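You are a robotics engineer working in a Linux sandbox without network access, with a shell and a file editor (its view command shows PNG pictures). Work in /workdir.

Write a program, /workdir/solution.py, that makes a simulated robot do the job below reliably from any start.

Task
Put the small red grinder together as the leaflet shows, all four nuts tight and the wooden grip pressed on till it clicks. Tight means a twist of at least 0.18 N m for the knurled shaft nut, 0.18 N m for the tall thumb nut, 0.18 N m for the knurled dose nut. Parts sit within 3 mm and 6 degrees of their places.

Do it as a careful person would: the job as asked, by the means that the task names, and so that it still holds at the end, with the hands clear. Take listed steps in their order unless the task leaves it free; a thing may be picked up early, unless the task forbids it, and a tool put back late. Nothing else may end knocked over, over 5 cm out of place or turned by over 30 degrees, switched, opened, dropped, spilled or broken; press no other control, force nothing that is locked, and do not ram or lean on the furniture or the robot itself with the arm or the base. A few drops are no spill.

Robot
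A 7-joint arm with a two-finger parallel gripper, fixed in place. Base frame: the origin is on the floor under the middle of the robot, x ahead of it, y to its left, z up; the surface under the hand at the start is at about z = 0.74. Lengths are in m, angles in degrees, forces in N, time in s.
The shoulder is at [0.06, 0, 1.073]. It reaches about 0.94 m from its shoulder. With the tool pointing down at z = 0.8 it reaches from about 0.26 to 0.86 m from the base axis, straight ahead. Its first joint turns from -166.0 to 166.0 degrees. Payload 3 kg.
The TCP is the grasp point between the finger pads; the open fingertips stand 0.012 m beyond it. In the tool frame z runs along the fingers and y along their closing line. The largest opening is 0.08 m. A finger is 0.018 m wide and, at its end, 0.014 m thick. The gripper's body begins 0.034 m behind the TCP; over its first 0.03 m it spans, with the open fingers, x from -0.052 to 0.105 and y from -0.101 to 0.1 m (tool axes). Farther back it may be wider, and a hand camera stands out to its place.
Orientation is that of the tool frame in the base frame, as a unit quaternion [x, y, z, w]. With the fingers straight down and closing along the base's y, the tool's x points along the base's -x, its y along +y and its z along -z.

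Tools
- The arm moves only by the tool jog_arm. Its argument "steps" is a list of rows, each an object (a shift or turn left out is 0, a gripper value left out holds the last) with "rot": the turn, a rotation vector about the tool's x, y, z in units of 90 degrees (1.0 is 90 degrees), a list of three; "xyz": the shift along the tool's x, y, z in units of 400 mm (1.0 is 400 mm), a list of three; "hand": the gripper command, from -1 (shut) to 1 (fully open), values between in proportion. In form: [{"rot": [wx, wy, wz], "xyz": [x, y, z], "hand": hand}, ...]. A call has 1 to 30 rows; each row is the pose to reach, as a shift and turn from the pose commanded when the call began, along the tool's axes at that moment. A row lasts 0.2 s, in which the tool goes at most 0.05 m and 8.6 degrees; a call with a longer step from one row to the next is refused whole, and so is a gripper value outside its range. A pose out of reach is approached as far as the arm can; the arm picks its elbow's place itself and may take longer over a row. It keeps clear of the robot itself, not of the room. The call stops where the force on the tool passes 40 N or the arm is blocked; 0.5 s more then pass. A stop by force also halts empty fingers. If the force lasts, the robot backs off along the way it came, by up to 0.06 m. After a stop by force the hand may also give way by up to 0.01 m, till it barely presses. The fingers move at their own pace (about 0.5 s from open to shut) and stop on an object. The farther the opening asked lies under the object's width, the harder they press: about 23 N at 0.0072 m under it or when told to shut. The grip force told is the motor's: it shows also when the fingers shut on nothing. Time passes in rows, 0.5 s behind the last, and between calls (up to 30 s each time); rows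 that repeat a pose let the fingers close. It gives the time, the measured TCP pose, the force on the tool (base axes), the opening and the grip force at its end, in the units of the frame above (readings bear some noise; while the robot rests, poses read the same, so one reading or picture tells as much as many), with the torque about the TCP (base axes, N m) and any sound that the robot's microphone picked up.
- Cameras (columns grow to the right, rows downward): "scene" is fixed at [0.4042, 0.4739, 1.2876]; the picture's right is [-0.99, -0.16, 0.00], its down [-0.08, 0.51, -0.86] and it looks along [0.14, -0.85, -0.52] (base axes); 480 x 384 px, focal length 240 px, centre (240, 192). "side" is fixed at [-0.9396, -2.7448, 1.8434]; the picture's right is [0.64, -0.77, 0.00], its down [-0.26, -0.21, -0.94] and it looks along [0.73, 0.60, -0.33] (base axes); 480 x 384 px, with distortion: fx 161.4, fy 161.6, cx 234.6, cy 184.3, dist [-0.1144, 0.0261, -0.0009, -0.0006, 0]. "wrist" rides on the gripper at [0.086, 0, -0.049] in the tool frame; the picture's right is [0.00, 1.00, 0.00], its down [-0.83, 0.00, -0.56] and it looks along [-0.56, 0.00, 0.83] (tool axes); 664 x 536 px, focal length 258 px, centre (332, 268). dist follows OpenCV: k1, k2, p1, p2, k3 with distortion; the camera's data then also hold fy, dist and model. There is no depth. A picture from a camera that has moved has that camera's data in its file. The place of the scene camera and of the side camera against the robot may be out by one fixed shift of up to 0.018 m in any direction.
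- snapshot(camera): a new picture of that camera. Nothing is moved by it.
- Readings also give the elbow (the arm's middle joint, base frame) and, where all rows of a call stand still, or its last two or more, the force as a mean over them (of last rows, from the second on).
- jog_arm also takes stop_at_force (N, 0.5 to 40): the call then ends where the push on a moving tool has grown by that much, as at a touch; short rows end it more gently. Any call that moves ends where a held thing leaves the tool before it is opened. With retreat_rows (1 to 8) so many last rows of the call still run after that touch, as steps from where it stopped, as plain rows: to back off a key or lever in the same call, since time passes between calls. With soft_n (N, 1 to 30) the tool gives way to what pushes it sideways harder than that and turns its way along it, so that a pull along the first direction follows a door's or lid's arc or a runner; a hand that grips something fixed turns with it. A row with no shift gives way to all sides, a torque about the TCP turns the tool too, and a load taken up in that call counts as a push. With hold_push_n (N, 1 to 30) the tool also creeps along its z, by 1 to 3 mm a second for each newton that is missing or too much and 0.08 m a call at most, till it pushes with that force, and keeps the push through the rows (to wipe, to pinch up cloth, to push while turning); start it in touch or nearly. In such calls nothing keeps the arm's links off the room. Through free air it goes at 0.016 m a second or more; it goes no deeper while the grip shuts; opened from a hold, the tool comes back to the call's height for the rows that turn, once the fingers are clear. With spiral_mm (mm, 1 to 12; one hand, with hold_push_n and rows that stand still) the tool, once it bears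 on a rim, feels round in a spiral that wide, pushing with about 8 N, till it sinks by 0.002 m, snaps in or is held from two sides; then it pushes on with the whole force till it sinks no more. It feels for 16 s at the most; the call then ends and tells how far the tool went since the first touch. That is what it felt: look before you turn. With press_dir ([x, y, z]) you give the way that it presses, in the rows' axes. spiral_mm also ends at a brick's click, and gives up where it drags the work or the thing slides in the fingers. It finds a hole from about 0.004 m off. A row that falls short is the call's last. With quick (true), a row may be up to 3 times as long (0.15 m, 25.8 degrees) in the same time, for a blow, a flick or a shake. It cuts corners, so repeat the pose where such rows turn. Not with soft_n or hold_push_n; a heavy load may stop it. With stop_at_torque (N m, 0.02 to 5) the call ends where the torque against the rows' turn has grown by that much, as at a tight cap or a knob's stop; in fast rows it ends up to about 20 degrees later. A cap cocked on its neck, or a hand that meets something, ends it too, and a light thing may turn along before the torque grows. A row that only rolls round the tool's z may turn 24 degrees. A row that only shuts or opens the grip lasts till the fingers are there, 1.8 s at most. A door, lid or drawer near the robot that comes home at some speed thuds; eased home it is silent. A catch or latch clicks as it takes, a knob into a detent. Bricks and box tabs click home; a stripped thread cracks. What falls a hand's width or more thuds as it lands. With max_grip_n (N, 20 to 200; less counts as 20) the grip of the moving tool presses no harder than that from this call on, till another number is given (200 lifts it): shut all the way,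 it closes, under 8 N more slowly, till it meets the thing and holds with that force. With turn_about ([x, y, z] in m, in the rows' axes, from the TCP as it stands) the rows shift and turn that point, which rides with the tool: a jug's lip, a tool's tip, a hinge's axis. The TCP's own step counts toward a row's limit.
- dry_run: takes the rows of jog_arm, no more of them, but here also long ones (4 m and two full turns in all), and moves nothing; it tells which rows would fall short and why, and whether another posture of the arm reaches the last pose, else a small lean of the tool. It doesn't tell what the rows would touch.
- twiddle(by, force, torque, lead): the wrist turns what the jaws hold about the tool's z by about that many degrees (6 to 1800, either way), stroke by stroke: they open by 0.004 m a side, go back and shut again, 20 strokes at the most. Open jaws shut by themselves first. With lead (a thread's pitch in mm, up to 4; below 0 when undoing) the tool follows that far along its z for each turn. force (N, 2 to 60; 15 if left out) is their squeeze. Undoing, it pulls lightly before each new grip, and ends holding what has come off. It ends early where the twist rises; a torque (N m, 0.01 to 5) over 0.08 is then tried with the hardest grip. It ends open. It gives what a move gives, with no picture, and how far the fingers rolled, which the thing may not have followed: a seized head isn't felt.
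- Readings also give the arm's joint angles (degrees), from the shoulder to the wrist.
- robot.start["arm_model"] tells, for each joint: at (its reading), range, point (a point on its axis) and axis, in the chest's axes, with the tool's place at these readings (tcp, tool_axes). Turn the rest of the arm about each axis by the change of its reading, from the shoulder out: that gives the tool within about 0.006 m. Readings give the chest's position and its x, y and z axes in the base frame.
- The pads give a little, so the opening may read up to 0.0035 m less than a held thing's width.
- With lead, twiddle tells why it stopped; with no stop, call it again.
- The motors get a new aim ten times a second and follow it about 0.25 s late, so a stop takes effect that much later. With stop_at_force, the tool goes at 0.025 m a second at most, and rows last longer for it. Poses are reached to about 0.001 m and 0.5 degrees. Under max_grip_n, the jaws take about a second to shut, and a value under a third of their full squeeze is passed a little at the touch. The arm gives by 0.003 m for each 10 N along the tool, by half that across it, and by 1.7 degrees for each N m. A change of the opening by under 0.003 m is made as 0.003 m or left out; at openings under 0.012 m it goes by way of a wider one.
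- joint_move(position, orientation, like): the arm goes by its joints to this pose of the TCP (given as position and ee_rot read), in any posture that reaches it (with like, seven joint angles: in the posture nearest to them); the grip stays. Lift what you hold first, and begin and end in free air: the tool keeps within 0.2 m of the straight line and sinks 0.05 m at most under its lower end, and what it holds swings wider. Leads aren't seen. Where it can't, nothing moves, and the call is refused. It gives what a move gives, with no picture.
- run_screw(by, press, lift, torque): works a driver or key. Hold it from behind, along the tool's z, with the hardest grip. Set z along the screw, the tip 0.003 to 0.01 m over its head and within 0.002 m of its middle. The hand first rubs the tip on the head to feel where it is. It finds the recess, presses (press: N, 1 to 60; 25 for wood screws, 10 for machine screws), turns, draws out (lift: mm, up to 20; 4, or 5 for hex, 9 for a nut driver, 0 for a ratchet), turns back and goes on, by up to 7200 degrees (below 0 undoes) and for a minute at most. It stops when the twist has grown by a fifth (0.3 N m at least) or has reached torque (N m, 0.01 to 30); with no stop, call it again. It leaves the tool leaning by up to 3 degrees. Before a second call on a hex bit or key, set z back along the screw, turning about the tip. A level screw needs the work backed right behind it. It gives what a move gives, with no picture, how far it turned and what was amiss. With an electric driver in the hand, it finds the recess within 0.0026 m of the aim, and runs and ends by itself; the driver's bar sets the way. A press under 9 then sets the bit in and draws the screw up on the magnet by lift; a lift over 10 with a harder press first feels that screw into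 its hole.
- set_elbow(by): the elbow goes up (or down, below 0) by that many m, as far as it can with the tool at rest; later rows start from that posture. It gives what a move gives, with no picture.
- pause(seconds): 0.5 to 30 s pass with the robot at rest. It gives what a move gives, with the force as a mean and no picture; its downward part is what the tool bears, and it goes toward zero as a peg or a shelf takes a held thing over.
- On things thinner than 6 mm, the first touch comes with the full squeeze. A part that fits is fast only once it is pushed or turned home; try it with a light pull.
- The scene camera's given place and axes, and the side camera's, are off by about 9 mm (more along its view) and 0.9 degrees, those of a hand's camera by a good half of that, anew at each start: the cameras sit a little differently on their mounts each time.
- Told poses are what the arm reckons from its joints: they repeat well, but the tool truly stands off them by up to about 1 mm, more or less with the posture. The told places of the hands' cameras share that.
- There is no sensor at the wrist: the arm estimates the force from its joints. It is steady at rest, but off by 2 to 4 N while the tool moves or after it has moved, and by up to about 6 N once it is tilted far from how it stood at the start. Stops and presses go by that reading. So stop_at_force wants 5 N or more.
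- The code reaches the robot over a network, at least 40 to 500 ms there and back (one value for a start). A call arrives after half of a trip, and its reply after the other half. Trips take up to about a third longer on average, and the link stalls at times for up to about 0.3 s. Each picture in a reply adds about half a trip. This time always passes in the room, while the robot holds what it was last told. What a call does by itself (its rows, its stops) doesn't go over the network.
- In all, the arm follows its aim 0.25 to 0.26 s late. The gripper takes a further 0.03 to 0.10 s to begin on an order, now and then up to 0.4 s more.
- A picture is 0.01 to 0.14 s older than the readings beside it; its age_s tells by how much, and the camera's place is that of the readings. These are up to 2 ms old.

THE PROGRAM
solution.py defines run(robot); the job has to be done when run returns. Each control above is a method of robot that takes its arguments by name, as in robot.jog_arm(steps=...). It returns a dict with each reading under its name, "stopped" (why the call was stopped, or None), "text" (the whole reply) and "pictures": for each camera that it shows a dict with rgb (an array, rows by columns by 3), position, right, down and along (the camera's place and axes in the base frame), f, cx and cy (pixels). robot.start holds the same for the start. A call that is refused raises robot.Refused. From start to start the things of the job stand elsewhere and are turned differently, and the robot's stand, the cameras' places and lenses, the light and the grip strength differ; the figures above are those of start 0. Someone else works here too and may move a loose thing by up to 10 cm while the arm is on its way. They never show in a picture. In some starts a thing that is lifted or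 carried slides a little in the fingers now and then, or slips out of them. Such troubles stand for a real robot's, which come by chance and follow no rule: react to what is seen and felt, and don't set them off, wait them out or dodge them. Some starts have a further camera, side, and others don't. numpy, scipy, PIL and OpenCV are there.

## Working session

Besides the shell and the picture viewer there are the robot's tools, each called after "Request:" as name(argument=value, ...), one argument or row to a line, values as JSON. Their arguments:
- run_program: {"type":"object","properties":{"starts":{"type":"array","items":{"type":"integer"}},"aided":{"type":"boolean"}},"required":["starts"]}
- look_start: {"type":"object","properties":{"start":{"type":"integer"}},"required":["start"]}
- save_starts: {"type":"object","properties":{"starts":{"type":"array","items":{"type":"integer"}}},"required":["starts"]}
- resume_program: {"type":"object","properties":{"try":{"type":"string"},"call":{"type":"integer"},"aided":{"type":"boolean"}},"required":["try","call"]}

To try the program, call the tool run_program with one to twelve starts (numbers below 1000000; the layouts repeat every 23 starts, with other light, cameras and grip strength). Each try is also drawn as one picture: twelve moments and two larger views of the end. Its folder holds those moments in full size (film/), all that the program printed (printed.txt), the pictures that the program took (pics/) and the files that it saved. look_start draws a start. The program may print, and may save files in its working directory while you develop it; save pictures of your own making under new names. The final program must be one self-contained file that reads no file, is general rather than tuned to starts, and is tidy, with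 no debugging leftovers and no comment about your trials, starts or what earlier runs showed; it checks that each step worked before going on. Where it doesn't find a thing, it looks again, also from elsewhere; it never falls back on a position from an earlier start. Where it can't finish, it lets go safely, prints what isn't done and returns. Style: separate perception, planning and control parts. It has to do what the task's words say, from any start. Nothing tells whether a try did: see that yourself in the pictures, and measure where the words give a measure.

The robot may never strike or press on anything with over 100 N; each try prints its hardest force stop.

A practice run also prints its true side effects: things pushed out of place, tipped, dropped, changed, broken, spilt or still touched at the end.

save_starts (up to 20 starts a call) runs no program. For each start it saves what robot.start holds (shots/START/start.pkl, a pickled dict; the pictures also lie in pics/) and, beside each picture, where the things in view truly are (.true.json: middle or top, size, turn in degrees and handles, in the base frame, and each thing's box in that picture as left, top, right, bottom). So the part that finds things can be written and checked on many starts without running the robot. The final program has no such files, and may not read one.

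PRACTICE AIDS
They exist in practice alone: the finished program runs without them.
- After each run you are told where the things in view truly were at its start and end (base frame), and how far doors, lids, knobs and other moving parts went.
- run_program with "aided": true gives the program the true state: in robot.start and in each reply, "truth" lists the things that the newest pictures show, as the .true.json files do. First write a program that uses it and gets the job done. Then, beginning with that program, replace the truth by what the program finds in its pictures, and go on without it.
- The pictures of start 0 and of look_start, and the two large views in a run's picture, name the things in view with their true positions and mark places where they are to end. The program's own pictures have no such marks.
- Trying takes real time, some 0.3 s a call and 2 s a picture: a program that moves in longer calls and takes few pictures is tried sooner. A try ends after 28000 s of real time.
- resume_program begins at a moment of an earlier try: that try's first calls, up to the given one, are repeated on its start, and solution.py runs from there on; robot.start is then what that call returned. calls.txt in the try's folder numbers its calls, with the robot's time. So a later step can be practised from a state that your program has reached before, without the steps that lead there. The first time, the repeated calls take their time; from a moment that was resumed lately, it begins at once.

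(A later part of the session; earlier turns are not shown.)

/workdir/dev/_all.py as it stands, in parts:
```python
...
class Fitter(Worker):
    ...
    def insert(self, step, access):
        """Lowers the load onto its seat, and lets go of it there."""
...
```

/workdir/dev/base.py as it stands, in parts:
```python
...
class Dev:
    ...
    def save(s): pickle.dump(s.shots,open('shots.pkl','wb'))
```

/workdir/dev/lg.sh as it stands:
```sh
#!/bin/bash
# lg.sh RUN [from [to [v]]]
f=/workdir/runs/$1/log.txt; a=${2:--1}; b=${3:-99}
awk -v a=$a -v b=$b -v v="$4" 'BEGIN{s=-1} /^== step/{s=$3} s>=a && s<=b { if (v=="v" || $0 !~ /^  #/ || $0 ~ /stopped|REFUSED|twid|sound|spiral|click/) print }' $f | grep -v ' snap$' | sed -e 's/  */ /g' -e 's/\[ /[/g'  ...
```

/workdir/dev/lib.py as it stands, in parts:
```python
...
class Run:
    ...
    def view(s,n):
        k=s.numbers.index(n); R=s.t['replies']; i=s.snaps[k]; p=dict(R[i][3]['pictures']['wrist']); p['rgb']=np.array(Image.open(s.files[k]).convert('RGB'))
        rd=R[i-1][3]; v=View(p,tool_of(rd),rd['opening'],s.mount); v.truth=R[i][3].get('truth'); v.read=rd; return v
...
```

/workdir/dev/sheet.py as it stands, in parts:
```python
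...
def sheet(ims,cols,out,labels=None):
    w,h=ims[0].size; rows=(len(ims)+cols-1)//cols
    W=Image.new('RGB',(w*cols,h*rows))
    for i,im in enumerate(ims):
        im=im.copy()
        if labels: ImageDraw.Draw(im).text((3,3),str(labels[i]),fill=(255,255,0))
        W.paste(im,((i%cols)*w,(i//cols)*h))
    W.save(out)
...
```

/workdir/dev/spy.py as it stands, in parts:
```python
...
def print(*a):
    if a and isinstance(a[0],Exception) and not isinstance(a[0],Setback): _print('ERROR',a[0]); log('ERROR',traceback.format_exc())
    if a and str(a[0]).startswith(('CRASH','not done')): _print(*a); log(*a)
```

```bash
cd /workdir && cat dev/sheet.py; python3 - <<'E'
import sys; sys.path.insert(0,'dev')
from lib import *
r=Run('029_start149')
print([n for n in r.numbers if 940<n<960])
ims=[Image.fromarray(r.view(n).rgb) for n in (944,947,951,958)]
sheet(ims,2).save('v/a.png') if False else None
W,H=ims[0].size
S=Image.new('RGB',(2*W,2*H))
for i,im in enumerate(ims): S.paste(im,((i%2)*W,(i//2)*H))
S.save('v/a.png')
E
```

```text
import pickle,sys,numpy as np
from PIL import Image, ImageDraw
def sheet(ims,cols,out,labels=None):
    w,h=ims[0].size; rows=(len(ims)+cols-1)//cols
    W=Image.new('RGB',(w*cols,h*rows))
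    for i,im in enumerate(ims):
        im=im.copy()
        if labels: ImageDraw.Draw(im).text((3,3),str(labels[i]),fill=(255,255,0))
        W.paste(im,((i%cols)*w,(i//cols)*h))
    W.save(out)
def crop(rgb,box,scale):
    im=Image.fromarray(rgb).crop(box); return im.resize((int(im.width*scale),int(im.height*scale)),Image.BICUBIC)
[941, 944, 947, 951, 955, 958]
```

View /workdir/v/a.png

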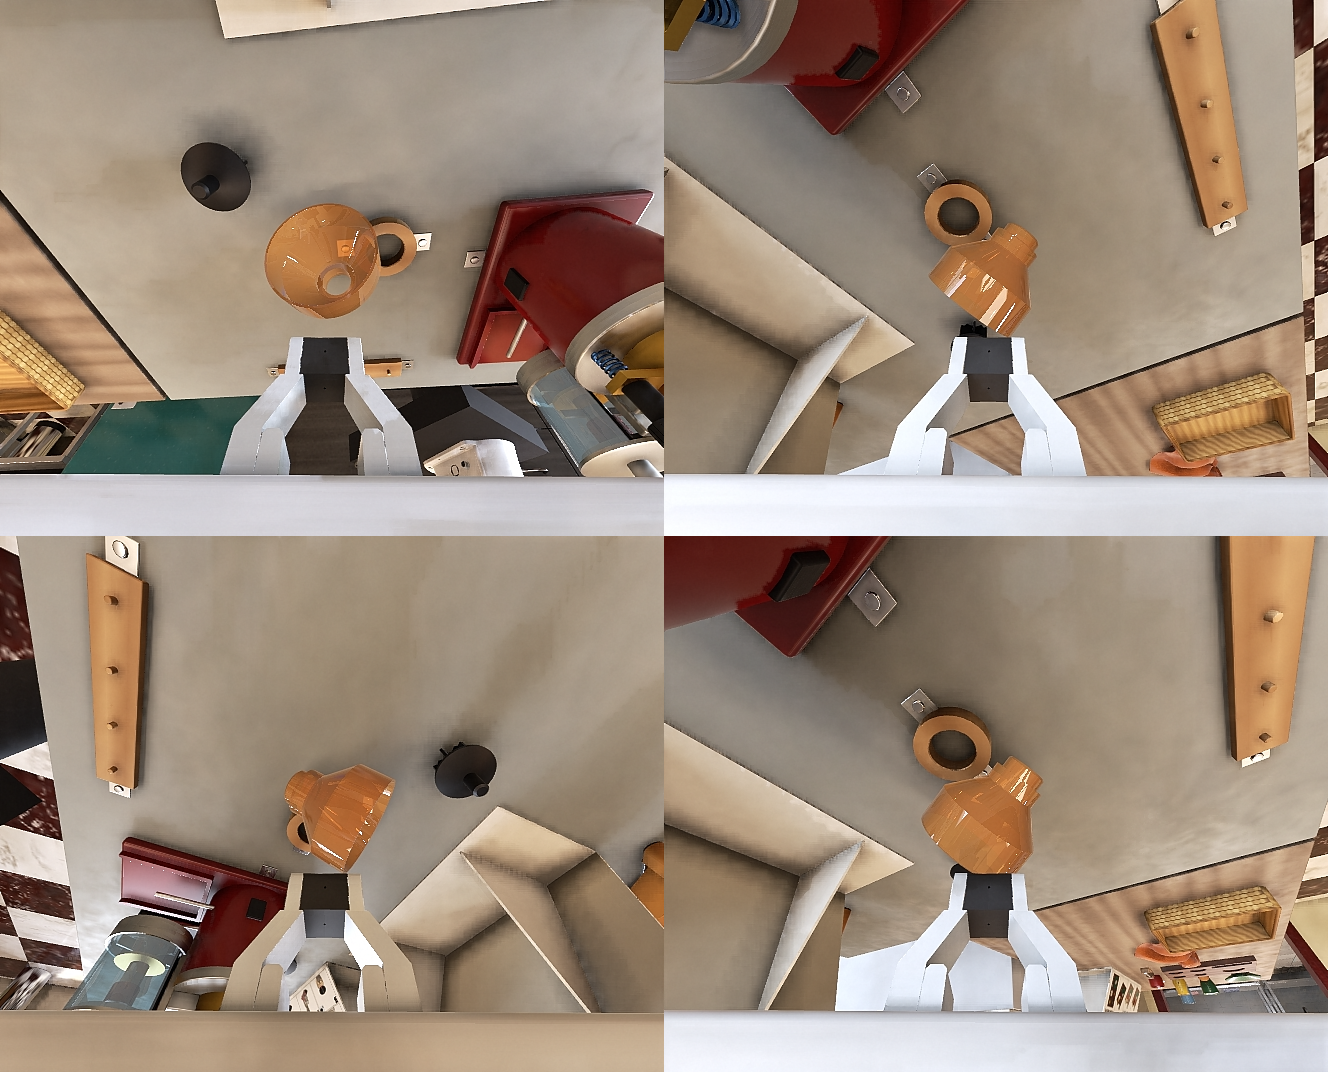

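```bash
cd /workdir && ls dev; W=230 dev/lg.sh 029_start155 3 4 | head -50; python3 - <<'E'
import sys; sys.path.insert(0,'dev')
from lib import *
r=Run('029_start155')
ns=r.numbers[-4:]
sheet([Image.fromarray(r.view(n).rgb) for n in ns],2,'v/a.png',ns)
E
```

```text
_all.py
arm0.py
ba.py
base.py
body0.pkl
build.py
dims.py
drops.py
e1.py
e2.py
e3.py
e4.py
ed.py
fit_body.py
fit_fing.py
fit_fix.py
fit_parts.py
found0.pkl
found1.pkl
found10.pkl
found11.pkl
found2.pkl
found3.pkl
found4.pkl
found5.pkl
found6.pkl
found7.pkl
found8.pkl
found9.pkl
inject.py
lg.sh
lib.py
refit.py
rum.sh
sb.sh
sheet.py
spy.py
src_ctx11
src_ctx12
st.py
t.py
t_arm.py
t_body.py
t_bore.py
t_cal.py
t_cal2.py
t_case.py
t_chain.py
t_comp.py
t_early.py
t_fallen.py
t_false.py
t_find.py
t_held.py
t_hit.py
t_insp.py
t_lid.py
t_lid2.py
t_ly.py
t_map.py
t_mem.py
t_mem2.py
t_ortho.py
t_plan.py
t_rack.py
t_right.py
t_rum.py
t_samples.py
t_sheet.py
t_show.py
t_spin.py
t_spot.py
t_track.py
t_tray.py
t_wall.py
tri.py
trip.py
truth.py
x_star.py
== step 3 spring (call 162) 296MB
 posture [20 8 52 143 -12 33 -119] planned [74 5 0 143 0 32 -127] crowding [0. 0.]
 plan 5s spring direct 1.8 [c0.1 lean5 w14 o27 t0 at[161.8 -433.2 11.1] q[81 23 -2 143 -5 19 -27]] -> [c0.8 lean5 w14 o27 t0 at[0. 54. 156.] q[23 19 -1 118 -6 44 -69]]
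 confirm spring False s-0.00 n1 d[0. 0. 0.] r[0. 0. 0.] 
 SETBACK the spring is not where it was
 confirm spring False s-0.00 n2 d[0. 0. 0.] r[0. 0. 0.] 
 search 0.5 0s found ['spring[238 -498 11]'] missing []
 SETBACK something is not where it was
 search 0.3 0s found [] missing []
 posture [33 7 54 144 -12 33 -143] planned [88 4 0 144 0 32 -152] crowding [0. 0.]
 posture [45 0 46 145 3 46 7] planned [91 0 0 145 3 47 7] crowding [0. 0.]
 plan 6s spring direct 1.9 [c0.2 lean5 w14 o27 t0 at[237.9 -497.4 11.2] q[93 22 -2 146 -3 17 -15]] -> [c0.8 lean5 w14 o27 t0 at[0. 54. 156.] q[23 19 -1 118 -6 44 -69]]
 confirm spring True s0.87 n3 d[-0. 0.4 -0.5] r[0.2 0.1 0.] TRUTH off[-0.3 0.1 -0.1] tilt0 yaw13
 grip spring s0.56 n407 o12.6 d[-0.2 0. -0.2] r[-0. 0. -0.] TRUTH off[-0.3 0.3 -0.3] tilt0 yaw13
 #197 [24] t562 [-10. -14.5 224.3] l3 F[-1.1 0.4 0.4] o0.0 g21 q[5 13 24 120 -11 51 -61] heard: thud stopped in row 22: the held thing left the tool; the commanded pose is now the measured one
 SETBACK the spring has slipped
 search 0.5 0s found [] missing ['spring']
 suspects spring 9s ['[257 -339 14]t85', '[-33 -95 7]t81']
 match s0.41 (array([261.1, -346. , 11.7]), 't148', 'TRUTH off[-4.4 4.3 -0.7] tilt0 yaw65')
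 match s0.59 (array([-32.7, -96. , 7.5]), 't93', 'TRUTH off[-0.3 0.6 -0.5] tilt90 yaw102')
 search 0.3 0s found [] missing []
 plan 10s spring direct 3.3 [c1.2 lean20 w14 o27 t0 at[256.7 -342.2 11.9] q[75 15 -1 156 -3 29 -2]] -> [c1.3 lean20 w14 o27 t0 at[0. 54. 156.] q[16 27 2 104 11 67 27]]
 confirm spring True s0.84 n3 d[0. 0.2 -0.3] r[0.1 0.1 -0.] TRUTH off[-0. 0.4 -0.1] tilt0 yaw65
 grip spring s0.50 n396 o12.7 d[0. -0. 0.1] r[0. -0. 0.] TRUTH off[-0.2 0.5 -0.] tilt0 yaw65
 track s0.59 TRUTH off[0.2 -0.7 -0.2] tilt1 yaw-10
 inspect spring s0.60 d[0.2 0.3 -0.2] r[-0.5 1.2 -0.] TRUTH off[0.7 0.1 0.2] tilt0 yaw-11
== step 4 spring (call 280) 307MB
 plan 93s None
 SETBACK the hand cannot get at the spring
 search 0.5 0s found [] missing ['spring']
 suspects spring 10s ['[-33 -96 7]t92', '[-44 -82 9]t95', '[-3 60 172]t47']
 match s0.53 (array([-32.6, -95.6, 7.7]), 't92', 'TRUTH off[-0.4 0.2 -0.7] tilt90 yaw102')
 search 0.3 0s found [] missing []
 plan 104s None
 SETBACK the hand cannot get at the spring
 search 0.5 0s found [] missing ['spring']
 suspects spring 12s ['[-33 -96 6]t90', '[-45 -82 6]t81', '[-3 60 174]t43']
 match s0.58 (array([-32.5, -95.5, 7.7]), 't85', 'TRUTH off[-0.5 0.1 -0.7] tilt90 yaw102')
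 search 0.3 0s found [] missing []
 plan 103s None
 SETBACK the hand cannot get at the spring
 search 0.5 0s found [] missing ['spring']
 suspects spring 10s ['[-33 -97 7]t109']
 match s0.58 (array([-32.3, -96. , 7.9]), 't93', 'TRUTH off[-0.6 0.6 -0.9] tilt90 yaw102')
 search 0.3 0s found [] missing []
not done spring
hardest []
```

View /workdir/v/a.png

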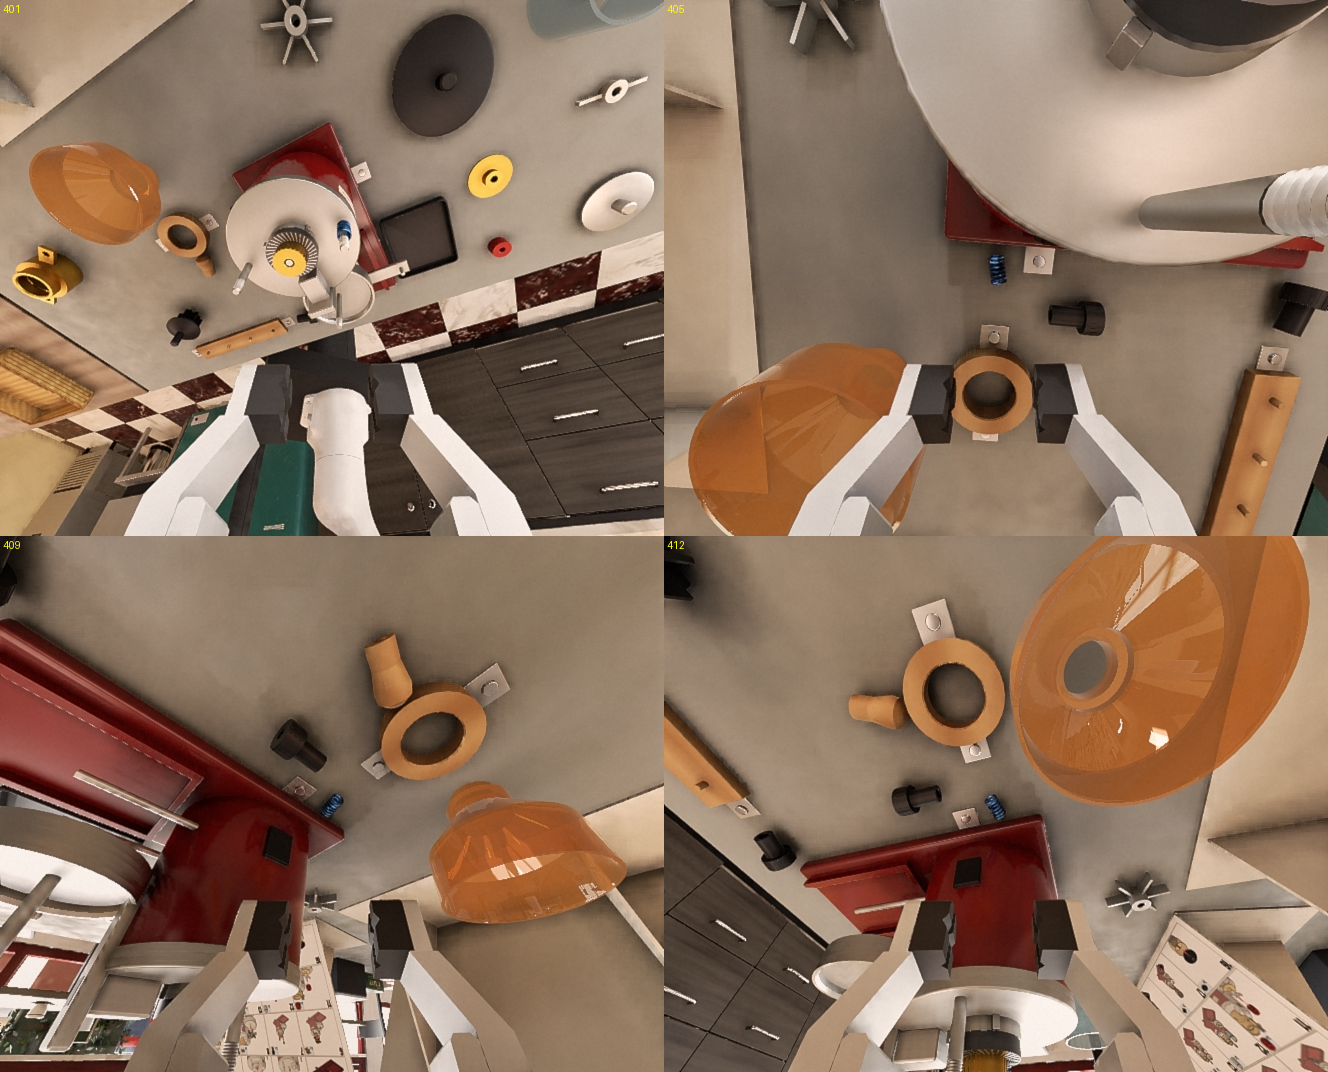

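```bash
cd /workdir && cat dev/t_case.py; echo ------; cat dev/t_fallen.py; echo ------; cat dev/drops.py; echo -----; cat dev/spy.py
```

```text
from t_plan import *
from t_right import topple
for run,step,name,mid,tl,yaw in (('017_start71',2,'shaft nut',(-33.2,-101.5,15),90,None),('017_start72',9,'dose plate',(42,129,7),180,0)):
    R=Run(run); b=R.bench(step); P=Planner(R.chain()); body=b.body.pose; E=R.bench('end')
    kind=STEPS[step].kind
    for yaw in (0,30,60,90,120,150) if tl==90 else (0,):
        F=[t for t in E.things if t.kind is not kind]
        th=Thing(kind,body@frame(np.r_[mid[:2],0]*MM,turn(Z*yaw*DEG))@kind.resting(tl),loose=True); F.append(th); out=f'{name} yaw{yaw}'
        for n in range(5):
            th.move(max(th.versions(),key=lambda v:v.pose[2,2]).pose)
            t0=time.time(); mv,direct=P.transfer(Room(F),th,STEPS[step],body); out+=f' | {tilt(th.pose)/DEG:.0f}: '
            if mv is None: out+='NONE'; break
            out+=f"{mv.pick.thing.kind.name[:5]} {mv.cost:.0f}[{desc(mv.pick,body)} w{mv.pick.width*1000:.0f}>{desc(mv.place,body).split()[1]} t{tilt(mv.place.thing.pose)/DEG:.0f}] {time.time()-t0:.0f}s"
            if direct: break
            p=mv.place.thing; min(F,key=lambda t:np.linalg.norm(t.middle-mv.pick.thing.middle)).move(topple(p.kind,p.pose))
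        print(out,flush=True)
------
from t_samples import *
from t_plan import desc
from t_right import topple
S=list(samples()); rng=np.random.default_rng(int(sys.argv[1]))
for i in [int(a) for a in sys.argv[2:]] or range(len(S)):
    r,s,kind,ns,t=S[i]
    if not t or not 0.74<t['centre'][2]<0.79: continue
    body=r.body; P=Planner(r.chain()); F=[Thing(KINDS[n],p,l) for n,p,l in s['state']['things']]; step=STEPS[s['step']]
    tl=t.get('tilt',0); best=None
    for _ in range(30):
        R=turn(Z*rng.uniform(0,6.28))@turn(Y*tl*DEG)@turn(Z*rng.uniform(0,6.28)); pose=frame(t['centre']-R@(kind.shape.middle*Z),R)
        pts=apply(pose,kind.shape.skin(3*MM)); pen=min([pts[:,2].min()-TABLE]+[o.shape.distance(apply(inverse(o.pose),pts)).min() for o in F])
        if best is None or pen>best[0]: best=pen,pose
        if pen>-1*MM: break
    th=Thing(kind,best[1],loose=True); F.append(th); out=f"{i} {kind.name} {np.round(apply(inverse(body),th.middle)*1000).astype(int)} p{best[0]*1000:.0f}"
    for n in range(7):
        th.move(max(th.versions(),key=lambda v:v.pose[2,2]).pose)
        t0=time.time(); mv,direct=P.transfer(Room(F),th,step,body); out+=f' | {tilt(th.pose)/DEG:.0f}: '
        if mv is None: out+='NONE'; break
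        out+=f"{'' if mv.pick.thing.kind is kind else mv.pick.thing.kind.name[-6:]} c{mv.cost:.0f} t{tilt(mv.place.thing.pose)/DEG:.0f} {time.time()-t0:.0f}s"
        if direct: break
        p=mv.place.thing; min(F,key=lambda t:np.linalg.norm(t.middle-mv.pick.thing.middle)).move(topple(p.kind,p.pose))
    print(out,flush=True)
------
# ---- dev only: collects pictures of fallen parts ----
SAMPLES=[]; _fit=Fitter.fit; _K0={}
def _dropfit(f,step):
    i=STEPS.index(step)
    if not _K0: _K0['rng']=_seed(f.arm.robot); _K0['k']=int(_K0['rng'].choice(K0S)); log('K0',_K0['k'])
    rng,k0=_K0['rng'],_K0['k']
    if i<k0: return _fit(f,step)
    if i>=k0+6: raise SystemExit
    log(f'== step {i} {step.kind.name} drop'); DROP['done']=False
    ins=Fitter.insert
    def insert(f,step,access):
        DROP['armed']=(access.thing.middle,rng.uniform(0.008,0.13 if step.kind is not TRAY else 0.2)+0.1*(step.kind is TRAY)); return ins(f,step,access)
    f.insert=lambda s,a:insert(f,s,a)
    for _ in range(4):
        try: f.unwind(); f.attempt(step); break
        except Setback:
            if DROP['done']: break
            f.recover()
    DROP['armed']=None
    if not DROP['done']: return True
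    f.load=None; n0=f.arm.robot.n; about=DROP['at']; T=[]
    def views(*a,**k):
        try: vs=f.views(*a,**k)
        except Setback: vs=[]
        T.extend(f.arm.robot.truth or [])
    f.arm.spread(0.08)
    patch=about*[1,1,0]+np.array([0.08*level(angle)+(TABLE+0.01)*Z for angle in range(6)])
    views(patch,0.3,3)
    views(apply(f.bench.body.pose,np.array([[0,0,150],[112,0,110],[150,0,20],[100,90,5],[100,-90,5]])*MM),0.24,5,leans=(34,46,22,58,10))
    for r in REPLIES:
        if r[0]>n0 and r[1]=='snapshot': T.extend(r[3].get('truth') or [])
    SAMPLES.append(dict(step=i,state=_state(),at=about,first=n0,last=f.arm.robot.n)); pickle.dump(SAMPLES,open('samples.pkl','wb')); _save()
    return True
Fitter.fit=_dropfit
MAXSB=30
K0S=[0,0,2,5,8,8,12,13]
-----
# ---- development harness (never part of the final file) ----
import pickle,time,traceback,sys as _sys
np.set_printoptions(precision=1,suppress=True,linewidth=200)
LOG=[]; LOADS=[]; REPLIES=[]; STATES={}; F=None
def log(*a):
    LOG.append(' '.join(map(str,a)))
def B(p): return apply(inverse(F.bench.body.pose),p)*1000 if F.bench else np.array(p)*1000
def lean_of(T): return np.degrees(np.arccos(np.clip(abs(T[2,2]),0,1)))
_SKIP=('time','position','ee_rot','force','ft_torque','opening','grasp_force','joint angles','elbow','chest position','chest axes',"joints allow a turn about the tool's z of",'mean force','stops so far','truth')
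class Spy:
    def __init__(s,r,n=0): s.r=r; s.start=r.start; s.Refused=r.Refused; s.n=n; s.truth=None
    def __getattr__(s,name):
        def f(**kw):
            s.n+=1
            try: rep=getattr(s.r,name)(**kw)
            except s.r.Refused as e: log(f'  #{s.n} {name} REFUSED {e}'); REPLIES.append((s.n,name,kw,str(e))); raise
            keep={k:v for k,v in rep.items() if k!='pictures'}
            keep['pictures']={c:{k:v for k,v in p.items() if k!='rgb'} for c,p in (rep.get('pictures') or {}).items()}
            REPLIES.append((s.n,name,kw,keep))
            if name=='snapshot':
                s.truth=rep.get('truth'); log(f'  #{s.n} snap')
            elif name!='pause':
                T=frame(rep['position'],Rotation.from_quat(rep['ee_rot']).as_matrix())
                extra=[x[:150] for x in rep['text'].split('\n') if x.split(':')[0] not in _SKIP]
                args={k:(len(v) if k=='steps' else round(v,2) if isinstance(v,float) else v) for k,v in kw.items() if k not in ('press_dir','position','orientation','like')}
                hand=kw.get('steps',[{}])[0].get('hand')
                log(f"  #{s.n} {name[:4]}{list(args.values())}{'' if hand is None else ' h%.0f'%((hand+1)*40)} t{rep['time']:.0f} {B(T[:3,3])} l{lean_of(T):.0f} F{np.array(rep['force'])} o{rep['opening']*1000:.1f} g{rep['grasp_force']:.0f} q{np.round(rep['joint angles']).astype(int)}",*extra)
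            return rep
        return f
def _wrap(owner,name,before=None,after=None):
    orig=owner[name] if isinstance(owner,dict) else getattr(owner,name)
    def f(*a,**k):
        note=before(*a,**k) if before else None
        t=time.process_time(); r=orig(*a,**k)
        if after: after(r,note,time.process_time()-t,*a,**k)
        return r
    if isinstance(owner,dict): owner[name]=f
    else: setattr(owner,name,f)
def _diff(a,b,R=np.eye(3)): return f"d{R.T@(b[:3,3]-a[:3,3])*1000} r{R.T@turn_vector(b@inverse(a))/DEG}"
def _acc(a):
    T=a.thing.pose@a.grasp; return f"c{a.cost:.1f} lean{lean_of(T):.0f} w{a.width*1000:.0f} o{a.opening*1000:.0f}{'B' if a.open_way else ''}{'S' if a.held_way else ''} t{tilt(a.thing.pose)/DEG:.0f} at{B(a.thing.middle)} q{np.degrees(a.joints).round().astype(int)}"
def _truth(kind,p):
    names={'spring':'coil spring','shaft nut':'knurled shaft nut','thumb nut':'tall thumb nut','sweeper':'doser sweeper','dose nut':'knurled dose nut','wooden grip':'wooden lever grip','small lid':'small doser lid','hopper':'amber hopper','large lid':'large hopper lid'}
    c=[t for t in F.arm.robot.truth or [] if t['name']==names.get(kind.name,kind.name)]
    if not c: return ''
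    t=min(c,key=lambda t:np.linalg.norm(t['centre']-p))
    if np.linalg.norm(t['centre']-p)>0.06: return ''
    return f"TRUTH off{B(t['centre'])-B(p)} tilt{t.get('tilt')} yaw{t['yaw']-90-heading(F.bench.body.pose[:3,0])/DEG:.0f}"
_lk=[0]
_wrap(globals(),'likeness',None,lambda r,n,t,*a,**k:_lk.__setitem__(0,r))
_ms=[0]
_wrap(globals(),'mean_support',None,lambda r,n,t,*a,**k:_ms.append(r))
def _mid(L,v): return apply(v.tool@L.pose,L.shape.middle[2]*Z)
_wrap(Load,'__init__',None,lambda r,n,t,L,kind,pose,v:log(f" grip {kind.name} s{mean_support(L.shape,L.pose,[v.from_tool()]):.2f} n{len(L.imprint.edges[0])} o{v.opening*1000:.1f}",_diff(pose,L.pose),_truth(kind,_mid(L,v))) or LOADS.append((F.arm.robot.n,kind.name,pose,L.pose)))
_wrap(Load,'track',lambda L,v:L.pose,lambda r,n,t,L,v:log(f" track s{r:.2f}",'SLID '+_diff(n,L.pose) if n is not L.pose else '',_truth(L.kind,_mid(L,v))))
def _trav(r,n,t,f,goal,joints):
    q=f.arm.joints; c=f.room.crowding(f.arm.chain.links(np.array([q,joints])))
    if c[0]>c[1]+1 or abs(q-joints).max()>45*DEG: log(' posture',np.degrees(q).round().astype(int),'planned',np.degrees(joints).round().astype(int),'crowding',c)
_wrap(Worker,'travel',None,_trav)
_wrap(Bench,'calibrate',None,lambda r,n,t,b,v:log(f" calib s{r:.2f} n{len(v)} body",b.body.pose[:3,3]*1000,heading(b.body.pose[:3,0])/DEG,'mount',v[0].mount.error[:3,3]*1000,turn_vector(v[0].mount.error)/DEG))
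_wrap(Bench,'search',lambda b,*a:list(b.things),lambda r,n,t,b,v,least,about=None:log(f" search {least} {t:.0f}s found",[f"{x.kind.name}{B(x.middle).round().astype(int)}" for x in b.things if x not in n],'missing',[k.name for k in b.missing]))
_wrap(Bench,'confirm',lambda b,th,v:th.pose,lambda r,n,t,b,th,v:log(f" confirm {th.kind.name} {r} s{_lk[0]:.2f} n{len(v)}",_diff(n,th.pose),_truth(th.kind,apply(th.pose,th.shape.middle[2]*Z))) if r is not None and (len(v)>2 or not r or _lk[0]<.45 or apart(n,th.pose)[0]>3*MM) else None)
_wrap(Bench,'sighted_body',None,lambda r,n,t,b,*a:log(" body",_diff(b.body.pose,r,r[:3,:3])) if apart(b.body.pose,r)[0]>1.2*MM else None)
_wrap(Bench,'inspect',lambda b,p,*a:(p.pose,len(_ms)),lambda r,n,t,b,p,v,rise:log(f" inspect {p.kind.name} s{max(_ms[n[1]:]):.2f}",_diff(n[0],p.pose,b.body.pose[:3,:3]),_truth(p.kind,apply(p.pose,p.shape.middle[2]*Z))))
_wrap(Planner,'transfer',None,lambda r,n,t,*a:log(f" plan {t:.0f}s",r[0] and f"{r[0].pick.thing.kind.name} {'direct' if r[1] else 'ASIDE'} {r[0].cost:.1f} [{_acc(r[0].pick)}] -> [{_acc(r[0].place)}]"))
_wrap(Rummage,'suspects',None,lambda r,n,t,R:log(f" suspects {R.kind.name} {t:.0f}s",[f"{B(x.middle).round().astype(int)}t{tilt(x.pose)/DEG:.0f}" for x in r]))
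_wrap(Rummage,'match',None,lambda r,n,t,R,p:log(f" match s{r[0]:.2f}",r[1] is not None and (B(apply(r[1],R.kind.shape.middle)),f"t{tilt(r[1])/DEG:.0f}",_truth(R.kind,apply(r[1],R.kind.shape.middle)))) if len(R.views)<=3 and r[0]>0.15 else None)
def _pack(t): return t.kind.name,t.pose,t.loose
def _state():
    b=F.bench; return dict(n=F.arm.robot.n,things=[_pack(t) for t in b.things],fitted=[b.things.index(t) for t in b.fitted.values()],missing=[k.name for k in b.missing],aim=F.arm.aim,mount=(F.arm.mount.samples[-9:],F.arm.mount.told,F.arm.mount.error),first=FIRST)
def _step(f,step):
    i=STEPS.index(step); STATES[i]=_state(); log(f"== step {i} {step.kind.name} (call {F.arm.robot.n}) {__import__('resource').getrusage(0).ru_maxrss//1024}MB"); _save()
    if i>=globals().get('STOP',99): raise SystemExit
_wrap(Fitter,'fit',_step)
_wrap(Fitter,'still_sits',lambda f,s:log('== step 19 recheck',s.kind.name))
_init=Setback.__init__
_sb=[0]
def _setback(s,*a):
    log(' SETBACK',*a); _save(); _init(s,*a); _sb[0]+=1
    if _sb[0]>globals().get('MAXSB',12) or F.arm.robot.n>2200: log('ABORT'); raise SystemExit
Setback.__init__=_setback
def _save():
    open('log.txt','w').write('\n'.join(LOG)+'\n'); pickle.dump(dict(replies=REPLIES,states=STATES,first=FIRST,loads=LOADS),open('trace.pkl','wb'))
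def _restore(F,S):
    K={k.name:k for k in globals().values() if isinstance(k,Kind)}
    b=F.bench=Bench(S['things'][0][1]); b.surveyed=True; b.things+=[Thing(K[n],p,l) for n,p,l in S['things'][1:]]; b.fitted={s:b.things[i] for s,i in zip(STEPS,S['fitted'])}; b.missing=[K[n] for n in S['missing']]
    F.arm.aim=S['aim']; F.arm.mount.samples,F.arm.mount.told,F.arm.mount.error=S['mount']
def run(robot):
    global F,FIRST
    S=globals().get('RESUME'); spy=Spy(robot,S['n'] if S else 0)
    FIRST=S['first'] if S else {k:v for k,v in robot.start.items() if k!='pictures'}
    try:
        if S:
            spy.start=dict(FIRST,pictures=robot.start.get('pictures') or {'wrist':dict(f=258,cx=332,cy=268,rgb=np.zeros((536,664,3)),right=X,down=Y,along=Z,position=Z)}); F=Fitter(spy); _restore(F,S); spy.pause(seconds=0.5); F.arm.reading=REPLIES[-1][3]
            if 'experiment' in globals(): experiment(F)
            else:
                F.explore=lambda:True; F.fetch_early=lambda:True; F.take_stock=lambda:True; fit0=F.fit; F.fit=lambda step:fit0(step) if STEPS.index(step)>=S['step'] else True
                [print('not done',s.kind.name) for s in F.assemble()[:1]]
        else:
            F=Fitter(spy); [print('not done',s.kind.name) for s in F.assemble()[:1]]
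    except SystemExit: pass
    except Exception: log(traceback.format_exc()); print('CRASH',traceback.format_exc()[-200:])
    try: STATES['end']=_state()
    except Exception: pass
    log('hardest',[r[3].get('stops so far') for r in REPLIES if isinstance(r[3],dict) and 'stops so far' in r[3]][-1:]); _save()

_print=print
def print(*a):
    if a and isinstance(a[0],Exception) and not isinstance(a[0],Setback): _print('ERROR',a[0]); log('ERROR',traceback.format_exc())
    if a and str(a[0]).startswith(('CRASH','not done')): _print(*a); log(*a)
```

```bash
cd /workdir && cat src/d_know.py src/e_chain.py
```

```text
class Group:
    """Things that are fitted to the pictures as one, given in the frame of the first."""

    def __init__(self, things):
        self.members = [(thing.shape, inverse(things[0].pose) @ thing.pose) for thing in things]
        self.middle = apply(inverse(things[0].pose), things[-1].middle)

    def outline(self, eye, step):
        found = []
        for member in self.members:
            shape, pose = member
            points, ways = shape.outline(apply(inverse(pose), eye), step)
            points = apply(pose, points)
            seen = ~screened(points, eye, [other for other in self.members if other is not member])
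            found.append((points[seen], ways[seen] @ pose[:3, :3].T))
        return tuple(map(np.vstack, zip(*found)))


class Imprint:
    """The edges that one picture shows of a thing, which are followed more surely than those of its drawing."""

    def __init__(self, kind, pose, view):
        shape, back = kind.shape, inverse(pose) @ view.camera
        self.middle, self.span = shape.middle, shape.span
        found = [(*visible_outline(view, shape, pose, spacing=2), 2.5, 0.4)]
        if kind is not GLASS:
            skin = shape.skin(max(shape.span / 24, 0.7 * MM))
            points = apply(inverse(back), skin[~shape.hides(skin, back[:3, 3])])
            pixels = view.pixels(points)
            grain = sample(view.grain, pixels)
            marks = np.flatnonzero(view.shows(pixels) & (np.linalg.norm(grain, axis=1) > 0.7))
            marks = marks[::1 + len(marks) // 400]
            normals = level(np.arctan2(grain[marks, 1], grain[marks, 0]) / 2)[:2].T
            found.append((points[marks], pixels[marks], normals, 1.0, 0.75))
        edges = []
        for points, pixels, normals, reach, least in found:
            shifts = edge_offsets(view, pixels, normals, reach)[0][:, None] * normals
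            shown = (sample(view.grain, pixels + shifts) * doubled(normals)).sum(axis=1) > least
            points[:, :2] += shifts * points[:, 2:] / view.focal
            edges.append((apply(back, points[shown]), (normals[shown, ::-1] * [1, -1]) @ back[:3, :2].T))
        self.edges = tuple(map(np.vstack, zip(*edges)))

    def outline(self, eye, step):
        return self.edges


class Load(Thing):
    """A thing in the fingers, with its pose in the tool's frame. It is first seen just as it has been gripped."""

    def __init__(self, kind, pose, view):
        super().__init__(kind, pose)
        self.opening = view.opening
        self.spins = bool(kind.folds) and self.opening > 8 * MM
        views = [view.from_tool()]
        ray = unit((self.middle - views[0].camera[:3, 3]) * [1, 0, 1])
        spread = np.r_[0.15 * MM, 0.4 * MM, MM, 0.2 * DEG, 0.2 * DEG, 2 * DEG * self.spins]
        self.move(fit(self.shape, self.spun(self.shape, views), views, spread, (4, 3, 2.5, 2),
                      axes=(np.array([ray, Y, np.cross(ray, Y)]).T, pose[:3, :3])))
        self.imprint = Imprint(kind, self.pose, views[0])

    def spun(self, shape, views):
        """Its pose, turned about its own axis as far as the views show."""
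        spins = np.arange(-18, 19, 1.5) * DEG if self.spins else np.zeros(1)
        poses = np.array([self.pose @ frame(rotation=turn(Z * spin)) for spin in spins])
        return poses[np.argmax(sweep(shape, poses, views, 0.8 * MM, eye=views[0].camera[:3, 3]) - np.abs(spins) / 10)]

    def track(self, view):
        """Follows it if it has slid along the pads or turned between them; gives how well it shows."""
        views, pad = [view.from_tool()], frame(PAD_MIDDLE * Z)
        slides = np.array(list(itertools.product(np.arange(-6, 7, 1.5) * MM, np.arange(-10, 11) * MM, np.arange(-30, 31, 3) * DEG)))
        slid = np.array([pad @ frame((x, 0, z), turn(Y * swing)) for x, z, swing in slides]) @ inverse(pad) @ self.pose
        scores = sweep(self.imprint, slid, views, 0.8 * MM) - np.abs(slides) @ [10, 3, 0.2]
        spread = np.r_[MM, 0.3 * MM, 1.5 * MM, 0.5 * DEG, 1.5 * DEG, (2 if self.spins else 0.5) * DEG]
        best = mean_support(self.imprint, self.pose, views) + 0.08, self.pose
        for guess in (self.pose, self.spun(self.imprint, views), slid[scores.argmax()]):
            pose = fit(self.imprint, guess, views, spread, (2.5, 2, 1.5, 1.5), axes=(np.eye(3), np.c_[X, Y, guess[:3, 2]]))
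            sideways = abs((apply(pose, self.shape.middle) - self.middle)[0])
            best = max(best, (mean_support(self.imprint, pose, views) - 20 * sideways, pose), key=lambda entry: entry[0])
        self.move(best[1])
        return best[0]


class Bench:
    """What is known of the things on the table."""

    def __init__(self, body):
        self.body = Thing(BODY, body)
        self.things = [self.body]
        self.surveyed = False
        self.fitted = {}
        self.missing = list(INVENTORY)
        self.fallen = set()
        self.clue = None
        self.doubtful = []
        self.decoys = []

    def loose(self, kind):
        return [thing for thing in self.things if thing.loose and thing.kind is kind]

    def screens(self, thing=None):
        return [(other.shape, other.pose) for other in self.things if other is not thing and other.high[2] > TABLE + 25 * MM]

    def calibrate(self, views):
        """Finds how the camera sits on the hand, and with that the grinder's pose, from views all round it."""
        pose, mount = frame(np.r_[self.body.pose[:2, 3], TABLE], self.body.pose[:3, :3]), views[0].mount
        guesses = np.vstack([neighbours(shifted(pose, lift * Z), 4 * MM, 8, np.radians([-3, 0, 3]))
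                             for lift in np.arange(-20, 21, 4) * MM])
        seen = np.array([guesses[sweep(BODY.shape, guesses, [view], 4 * MM, eye=view.camera[:3, 3]).argmax()] for view in views])
        slopes = np.array([np.c_[X, Y, -view.camera[:3, :3]] for view in views])
        offsets, trust = seen[:, :3, 3] - pose[:3, 3], np.ones(len(views))
        for _ in range(8):
            weighted = np.vstack(slopes * trust[:, None, None]).T
            shifts = np.linalg.solve(weighted @ np.vstack(slopes) + 0.02 * np.eye(5), weighted @ offsets.ravel())
            trust = 1 / (1 + np.sum((slopes @ shifts - offsets) ** 2, axis=1) / (5 * MM) ** 2)
        self.body.move(shifted(pose, np.r_[shifts[:2], 0]))
        mount.error = mount.error @ frame(shifts[2:])
        self.adjust(views, 8)
        return mean_support(BODY.shape, self.body.pose, views)

    def adjust(self, views, reach):
        """Refines the mount and the grinder's pose, which may be off by so many pixels. Views from afar fix their turns."""
        for reaches in (np.geomspace(reach, 2, 5), (4, 3, 2, 1.5, 1.2)):
            self.body.move(fit(BODY.shape, self.body.pose, views, np.r_[5 * MM, 5 * MM, 0, 0, 0, 2 * DEG], reaches,
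                               mount_spread=np.r_[[4 * MM] * 3, [0.5 * DEG] * 3]))

    def search(self, views, least, about=None):
        """Looks for the missing things that have not fallen, all over the table or about a point."""
        low, high = TOP_LOW, TOP_HIGH
        if about is not None:
            middle = apply(inverse(self.body.pose), about)[:2]
            low, high = np.clip([middle - 0.2, middle + 0.2], TOP_LOW, TOP_HIGH)
        search = Search(self.body.pose, views, low, high)
        for kind in sorted((kind for kind in self.missing if kind not in self.fallen), key=INVENTORY.index):
            known = self.things + [decoy for decoy in self.decoys if decoy.kind is kind and least < 0.5]
            score, pose = search.find(kind, known)
            if score >= least:
                self.add(kind, pose)
                self.doubtful += self.things[-1:] * bool(score < 0.5 and kind.holds)

    def add(self, kind, pose):
        self.missing.remove(kind)
        self.things.append(max(Thing(kind, pose).versions(), key=lambda version: version.pose[2, 2]))
        self.things[-1].loose = bool(kind.holds)

    def drop(self, thing):
        """Notes that a thing has fallen from its pose, so that it may be anywhere and any way up."""
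        self.things = [other for other in self.things if other is not thing]
        self.missing.append(thing.kind)
        self.fallen.add(thing.kind)
        self.clue = thing.middle

    def lose(self, thing):
        self.things.remove(thing)
        self.missing.append(thing.kind)
        self.decoys.append(thing)

    def confirm(self, thing, views):
        """Measures a loose thing anew; tells whether it is there, or None if the views do not show its place."""
        screens, points = self.screens(thing), thing.points() + 3 * MM * Z
        views = [view for view in views if np.mean(view.shows(view.project(points))
                                                   & ~screened(points, view.camera[:3, 3], screens)) > 0.6]
        if not views:
            return None
        if thing.low[2] > TABLE + 14 * MM and BODY.shape.distance(apply(inverse(self.body.pose), thing.middle)) < 0.12:
            there = self.inspect(thing, views, 0)
        else:
            pose = settle(thing.kind, thing.pose, views, screens, 2 * MM, (5, 4, 3, 2, 1.5))
            there = bool(likeness(thing.kind, pose, views, self.body.pose, screens) >= 0.3
                         or mean_support(thing.shape, pose, views, screens) > 0.55)
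            thing.move(pose if there else thing.pose)
        if there and thing.kind is HOUSING:
            thing.move(facing(thing.pose, views, screens))
        return there

    def review(self, views, about):
        """Checks the loose things near a point and follows those that have moved; tells whether none has."""
        near = [thing for thing in self.things if thing.loose and np.linalg.norm(thing.middle - about) < 0.16 + thing.shape.span]
        gone = [thing for thing in near if self.confirm(thing, views) is False]
        for thing in near:
            if thing in gone:
                self.lose(thing)
            else:
                for better in (best_spin, best_lie):
                    thing.move(better(thing.kind, thing.pose, views, self.screens(thing)))
        if gone:
            self.search(views, 0.5, about)
            self.clue = about
        return not gone

    def sighted_body(self, views, screens):
        """The grinder's pose as these views show it, which takes up the arm's small errors in this posture."""
        return fit(Group([self.body, *self.fitted.values()]), self.body.pose, views, np.r_[[MM] * 3, [0.15 * DEG] * 3],
                   (4, 3, 2, 1.5), screens)

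    def inspect(self, part, views, rise):
        """Measures a part that should be on the grinder, or up to so far above; tells whether it shows there."""
        kind = part.kind
        seen = self.sighted_body(views, [(part.shape, part.pose)]) @ inverse(self.body.pose)
        screens = [(thing.shape, seen @ thing.pose) for thing in (self.body, *self.fitted.values())
                   if thing.kind is not GLASS and thing is not part]
        spread = np.r_[1.5 * MM, 1.5 * MM, 1.5 * MM, 2 * DEG, 2 * DEG, 4 * DEG * bool(kind.folds)]
        found = []
        for lift in np.arange(0, rise + 5 * MM, 5 * MM):
            pose = fit(part.shape, shifted(seen @ part.pose, lift * Z), views, spread, (6, 5, 4, 3, 2, 1.5), screens)
            if kind in SPINNERS:
                pose = fit(part.shape, best_spin(kind, pose, views, screens), views, spread, (3, 2, 1.5), screens)
            found.append((mean_support(part.shape, pose, views, screens), pose))
            if found[-1][0] > 0.5:
                break
        score, pose = max(found, key=lambda entry: entry[0])
        part.move(inverse(seen) @ pose)
        return bool(score > 0.33)


# ======================================================================================
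# Planning
# ======================================================================================

class Chain:
    """The arm's kinematics, for many postures at once."""

    def __init__(self, start):
        model = start["arm_model"]
        chest = frame(start["chest position"], np.array(start["chest axes"], float).T)
        self.rest = np.radians(model["at"])
        self.low, self.high = np.radians(model["range"]).T
        self.middle = (self.low + self.high) / 2
        self.points = apply(chest, model["point"])
        self.axes = unit(np.array(model["axis"]) @ chest[:3, :3].T)
        self.tool = chest @ frame(model["tcp"], Rotation.from_matrix(np.array(model["tool_axes"]).T).as_matrix())
        self.shoulder = self.points[1]
        self.cross = np.array([np.cross(np.eye(3), axis) for axis in self.axes])

    def forward(self, joints):
        """The tool's poses, and the joints' points and axes."""
        rotation, shift = np.tile(np.eye(3), (len(joints), 1, 1)), np.zeros((len(joints), 3))
        points, axes = [], []
        for angle, point, axis, cross in zip((joints - self.rest).T, self.points, self.axes, self.cross):
            points.append(rotation @ point + shift)
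            axes.append(rotation @ axis)
            angle = angle[:, None, None]
            rotation = rotation @ (np.eye(3) + np.sin(angle) * cross + (1 - np.cos(angle)) * (cross @ cross))
            shift = points[-1] - rotation @ point
        poses = np.tile(np.eye(4), (len(joints), 1, 1))
        poses[:, :3, :3], poses[:, :3, 3] = rotation, shift
        return poses @ self.tool, np.stack(points, axis=1), np.stack(axes, axis=1)

    def spans(self, poses):
        """Whether the arm is long enough for each of the tool's poses."""
        wrist = apply(inverse(self.tool), self.points[5])
        x, y, z = np.einsum("...ij,...i->j...", poses[..., :3, :3], self.shoulder - poses[..., :3, 3])
        length = np.linalg.norm(self.points[[1, 5]] - self.points[3], axis=1).sum()
        return np.hypot(np.hypot(x, y) - np.hypot(*wrist[:2]), z - wrist[2]) < length + MM

    def seeds(self, poses):
        """Elbow-up postures that face the poses and have about their roll."""
        wrists = poses[:, :3, 3] - 0.2 * poses[:, :3, 2] - self.shoulder
        joints = np.tile(np.radians([0.0, 25, 0, 100, 0, 70, 0]), (len(poses), 1))
        joints[:, 0] = np.arctan2(wrists[:, 1], wrists[:, 0])
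        relative = self.forward(joints)[0][:, :3, :3].transpose(0, 2, 1) @ poses[:, :3, :3]
        roll = np.arctan2(relative[:, 1, 0] - relative[:, 0, 1], relative[:, 0, 0] + relative[:, 1, 1])
        joints[:, 6] = self.middle[6] + wrap(roll - self.middle[6])
        return joints

    def solve(self, poses, seeds=None):
        """Postures for the poses, and the slack (radians) that each leaves to a limit; below 0 if none."""
        joints = self.seeds(poses) if seeds is None else np.array(np.broadcast_to(seeds, (len(poses), 7)))
        low, high = self.low.copy(), self.high.copy()
        low[3], high[3] = 28 * DEG, 184 * DEG  # where the elbow cannot fold so far, the arm swings it aside
        liked = joints.copy()
        for count in range(30):
            reached, points, axes = self.forward(joints)
            miss = np.c_[poses[:, :3, 3] - reached[:, :3, 3], 0.3 * Rotation.from_matrix(
                poses[:, :3, :3] @ reached[:, :3, :3].transpose(0, 2, 1)).as_rotvec()]
            slope = np.concatenate([np.cross(axes, reached[:, None, :3, 3] - points), 0.3 * axes], axis=2)
            drift = (liked - joints) * np.array([0, 0, 0.3, 0, 0.1, 0, 0]) * (count < 20)
            square = slope.transpose(0, 2, 1) @ slope + np.eye(6) * (2e-3 if count < 10 else 2e-5)
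            wanted = miss - np.einsum("nji,nj->ni", slope, drift)
            step = drift + (slope @ np.linalg.solve(square, wanted[..., None]))[..., 0]
            step /= np.maximum(1, np.abs(step).max(axis=1, keepdims=True) / 0.4)
            joints = np.clip(joints + step, low, high)
        slack = np.minimum(joints - low, high - joints).min(axis=1)
        return joints, np.where(np.linalg.norm(miss, axis=1) < 0.3 * MM, slack, -1.0)

    def ease(self, joints, slack):
        """The slack, less what an elbow that is folded tight takes from it."""
        return np.where(slack >= 0, np.minimum(slack, 163 * DEG - joints[:, 3]), -np.inf)

    def strain(self, joints, slack):
        """The cost of postures that are near a limit, or have the wrist stretched straight."""
        cost = (1.5 * np.maximum(0, 1 - self.ease(joints, slack) / (25 * DEG)) ** 2
                + 6 * np.maximum(0, joints[:, 3] / (6 * DEG) - 28) ** 2 + 0.9 * np.maximum(0, 1 - joints[:, 5] / (8 * DEG)) ** 2
                + 0.3 * joints[:, 4] ** 4 + 0.04 * (joints[:, 6] - self.middle[6]) ** 2)
        return np.where(slack > 1 * DEG, cost, np.inf)

    def links(self, joints):
        """The middles of balls, 50 mm in radius, that hold the forearm and the wrist."""
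        _, points, axes = self.forward(joints)
        elbow, wrist, flange = points[:, 3], points[:, 5], points[:, 6] - 0.1 * axes[:, 6]
        forearm = [wrist - back * MM * axes[:, 4] + side * MM * axes[:, 5] for back, side in
                   ((0, -12), (0, 18), (0, 44), (0, 66), (0, 88), (28, 68), (55, 60), (110, 55), (160, 25),
                    (200, 0), (250, 0), (300, 0))]
        return np.stack(forearm + [elbow, flange, (flange + wrist) / 2], axis=1)
```

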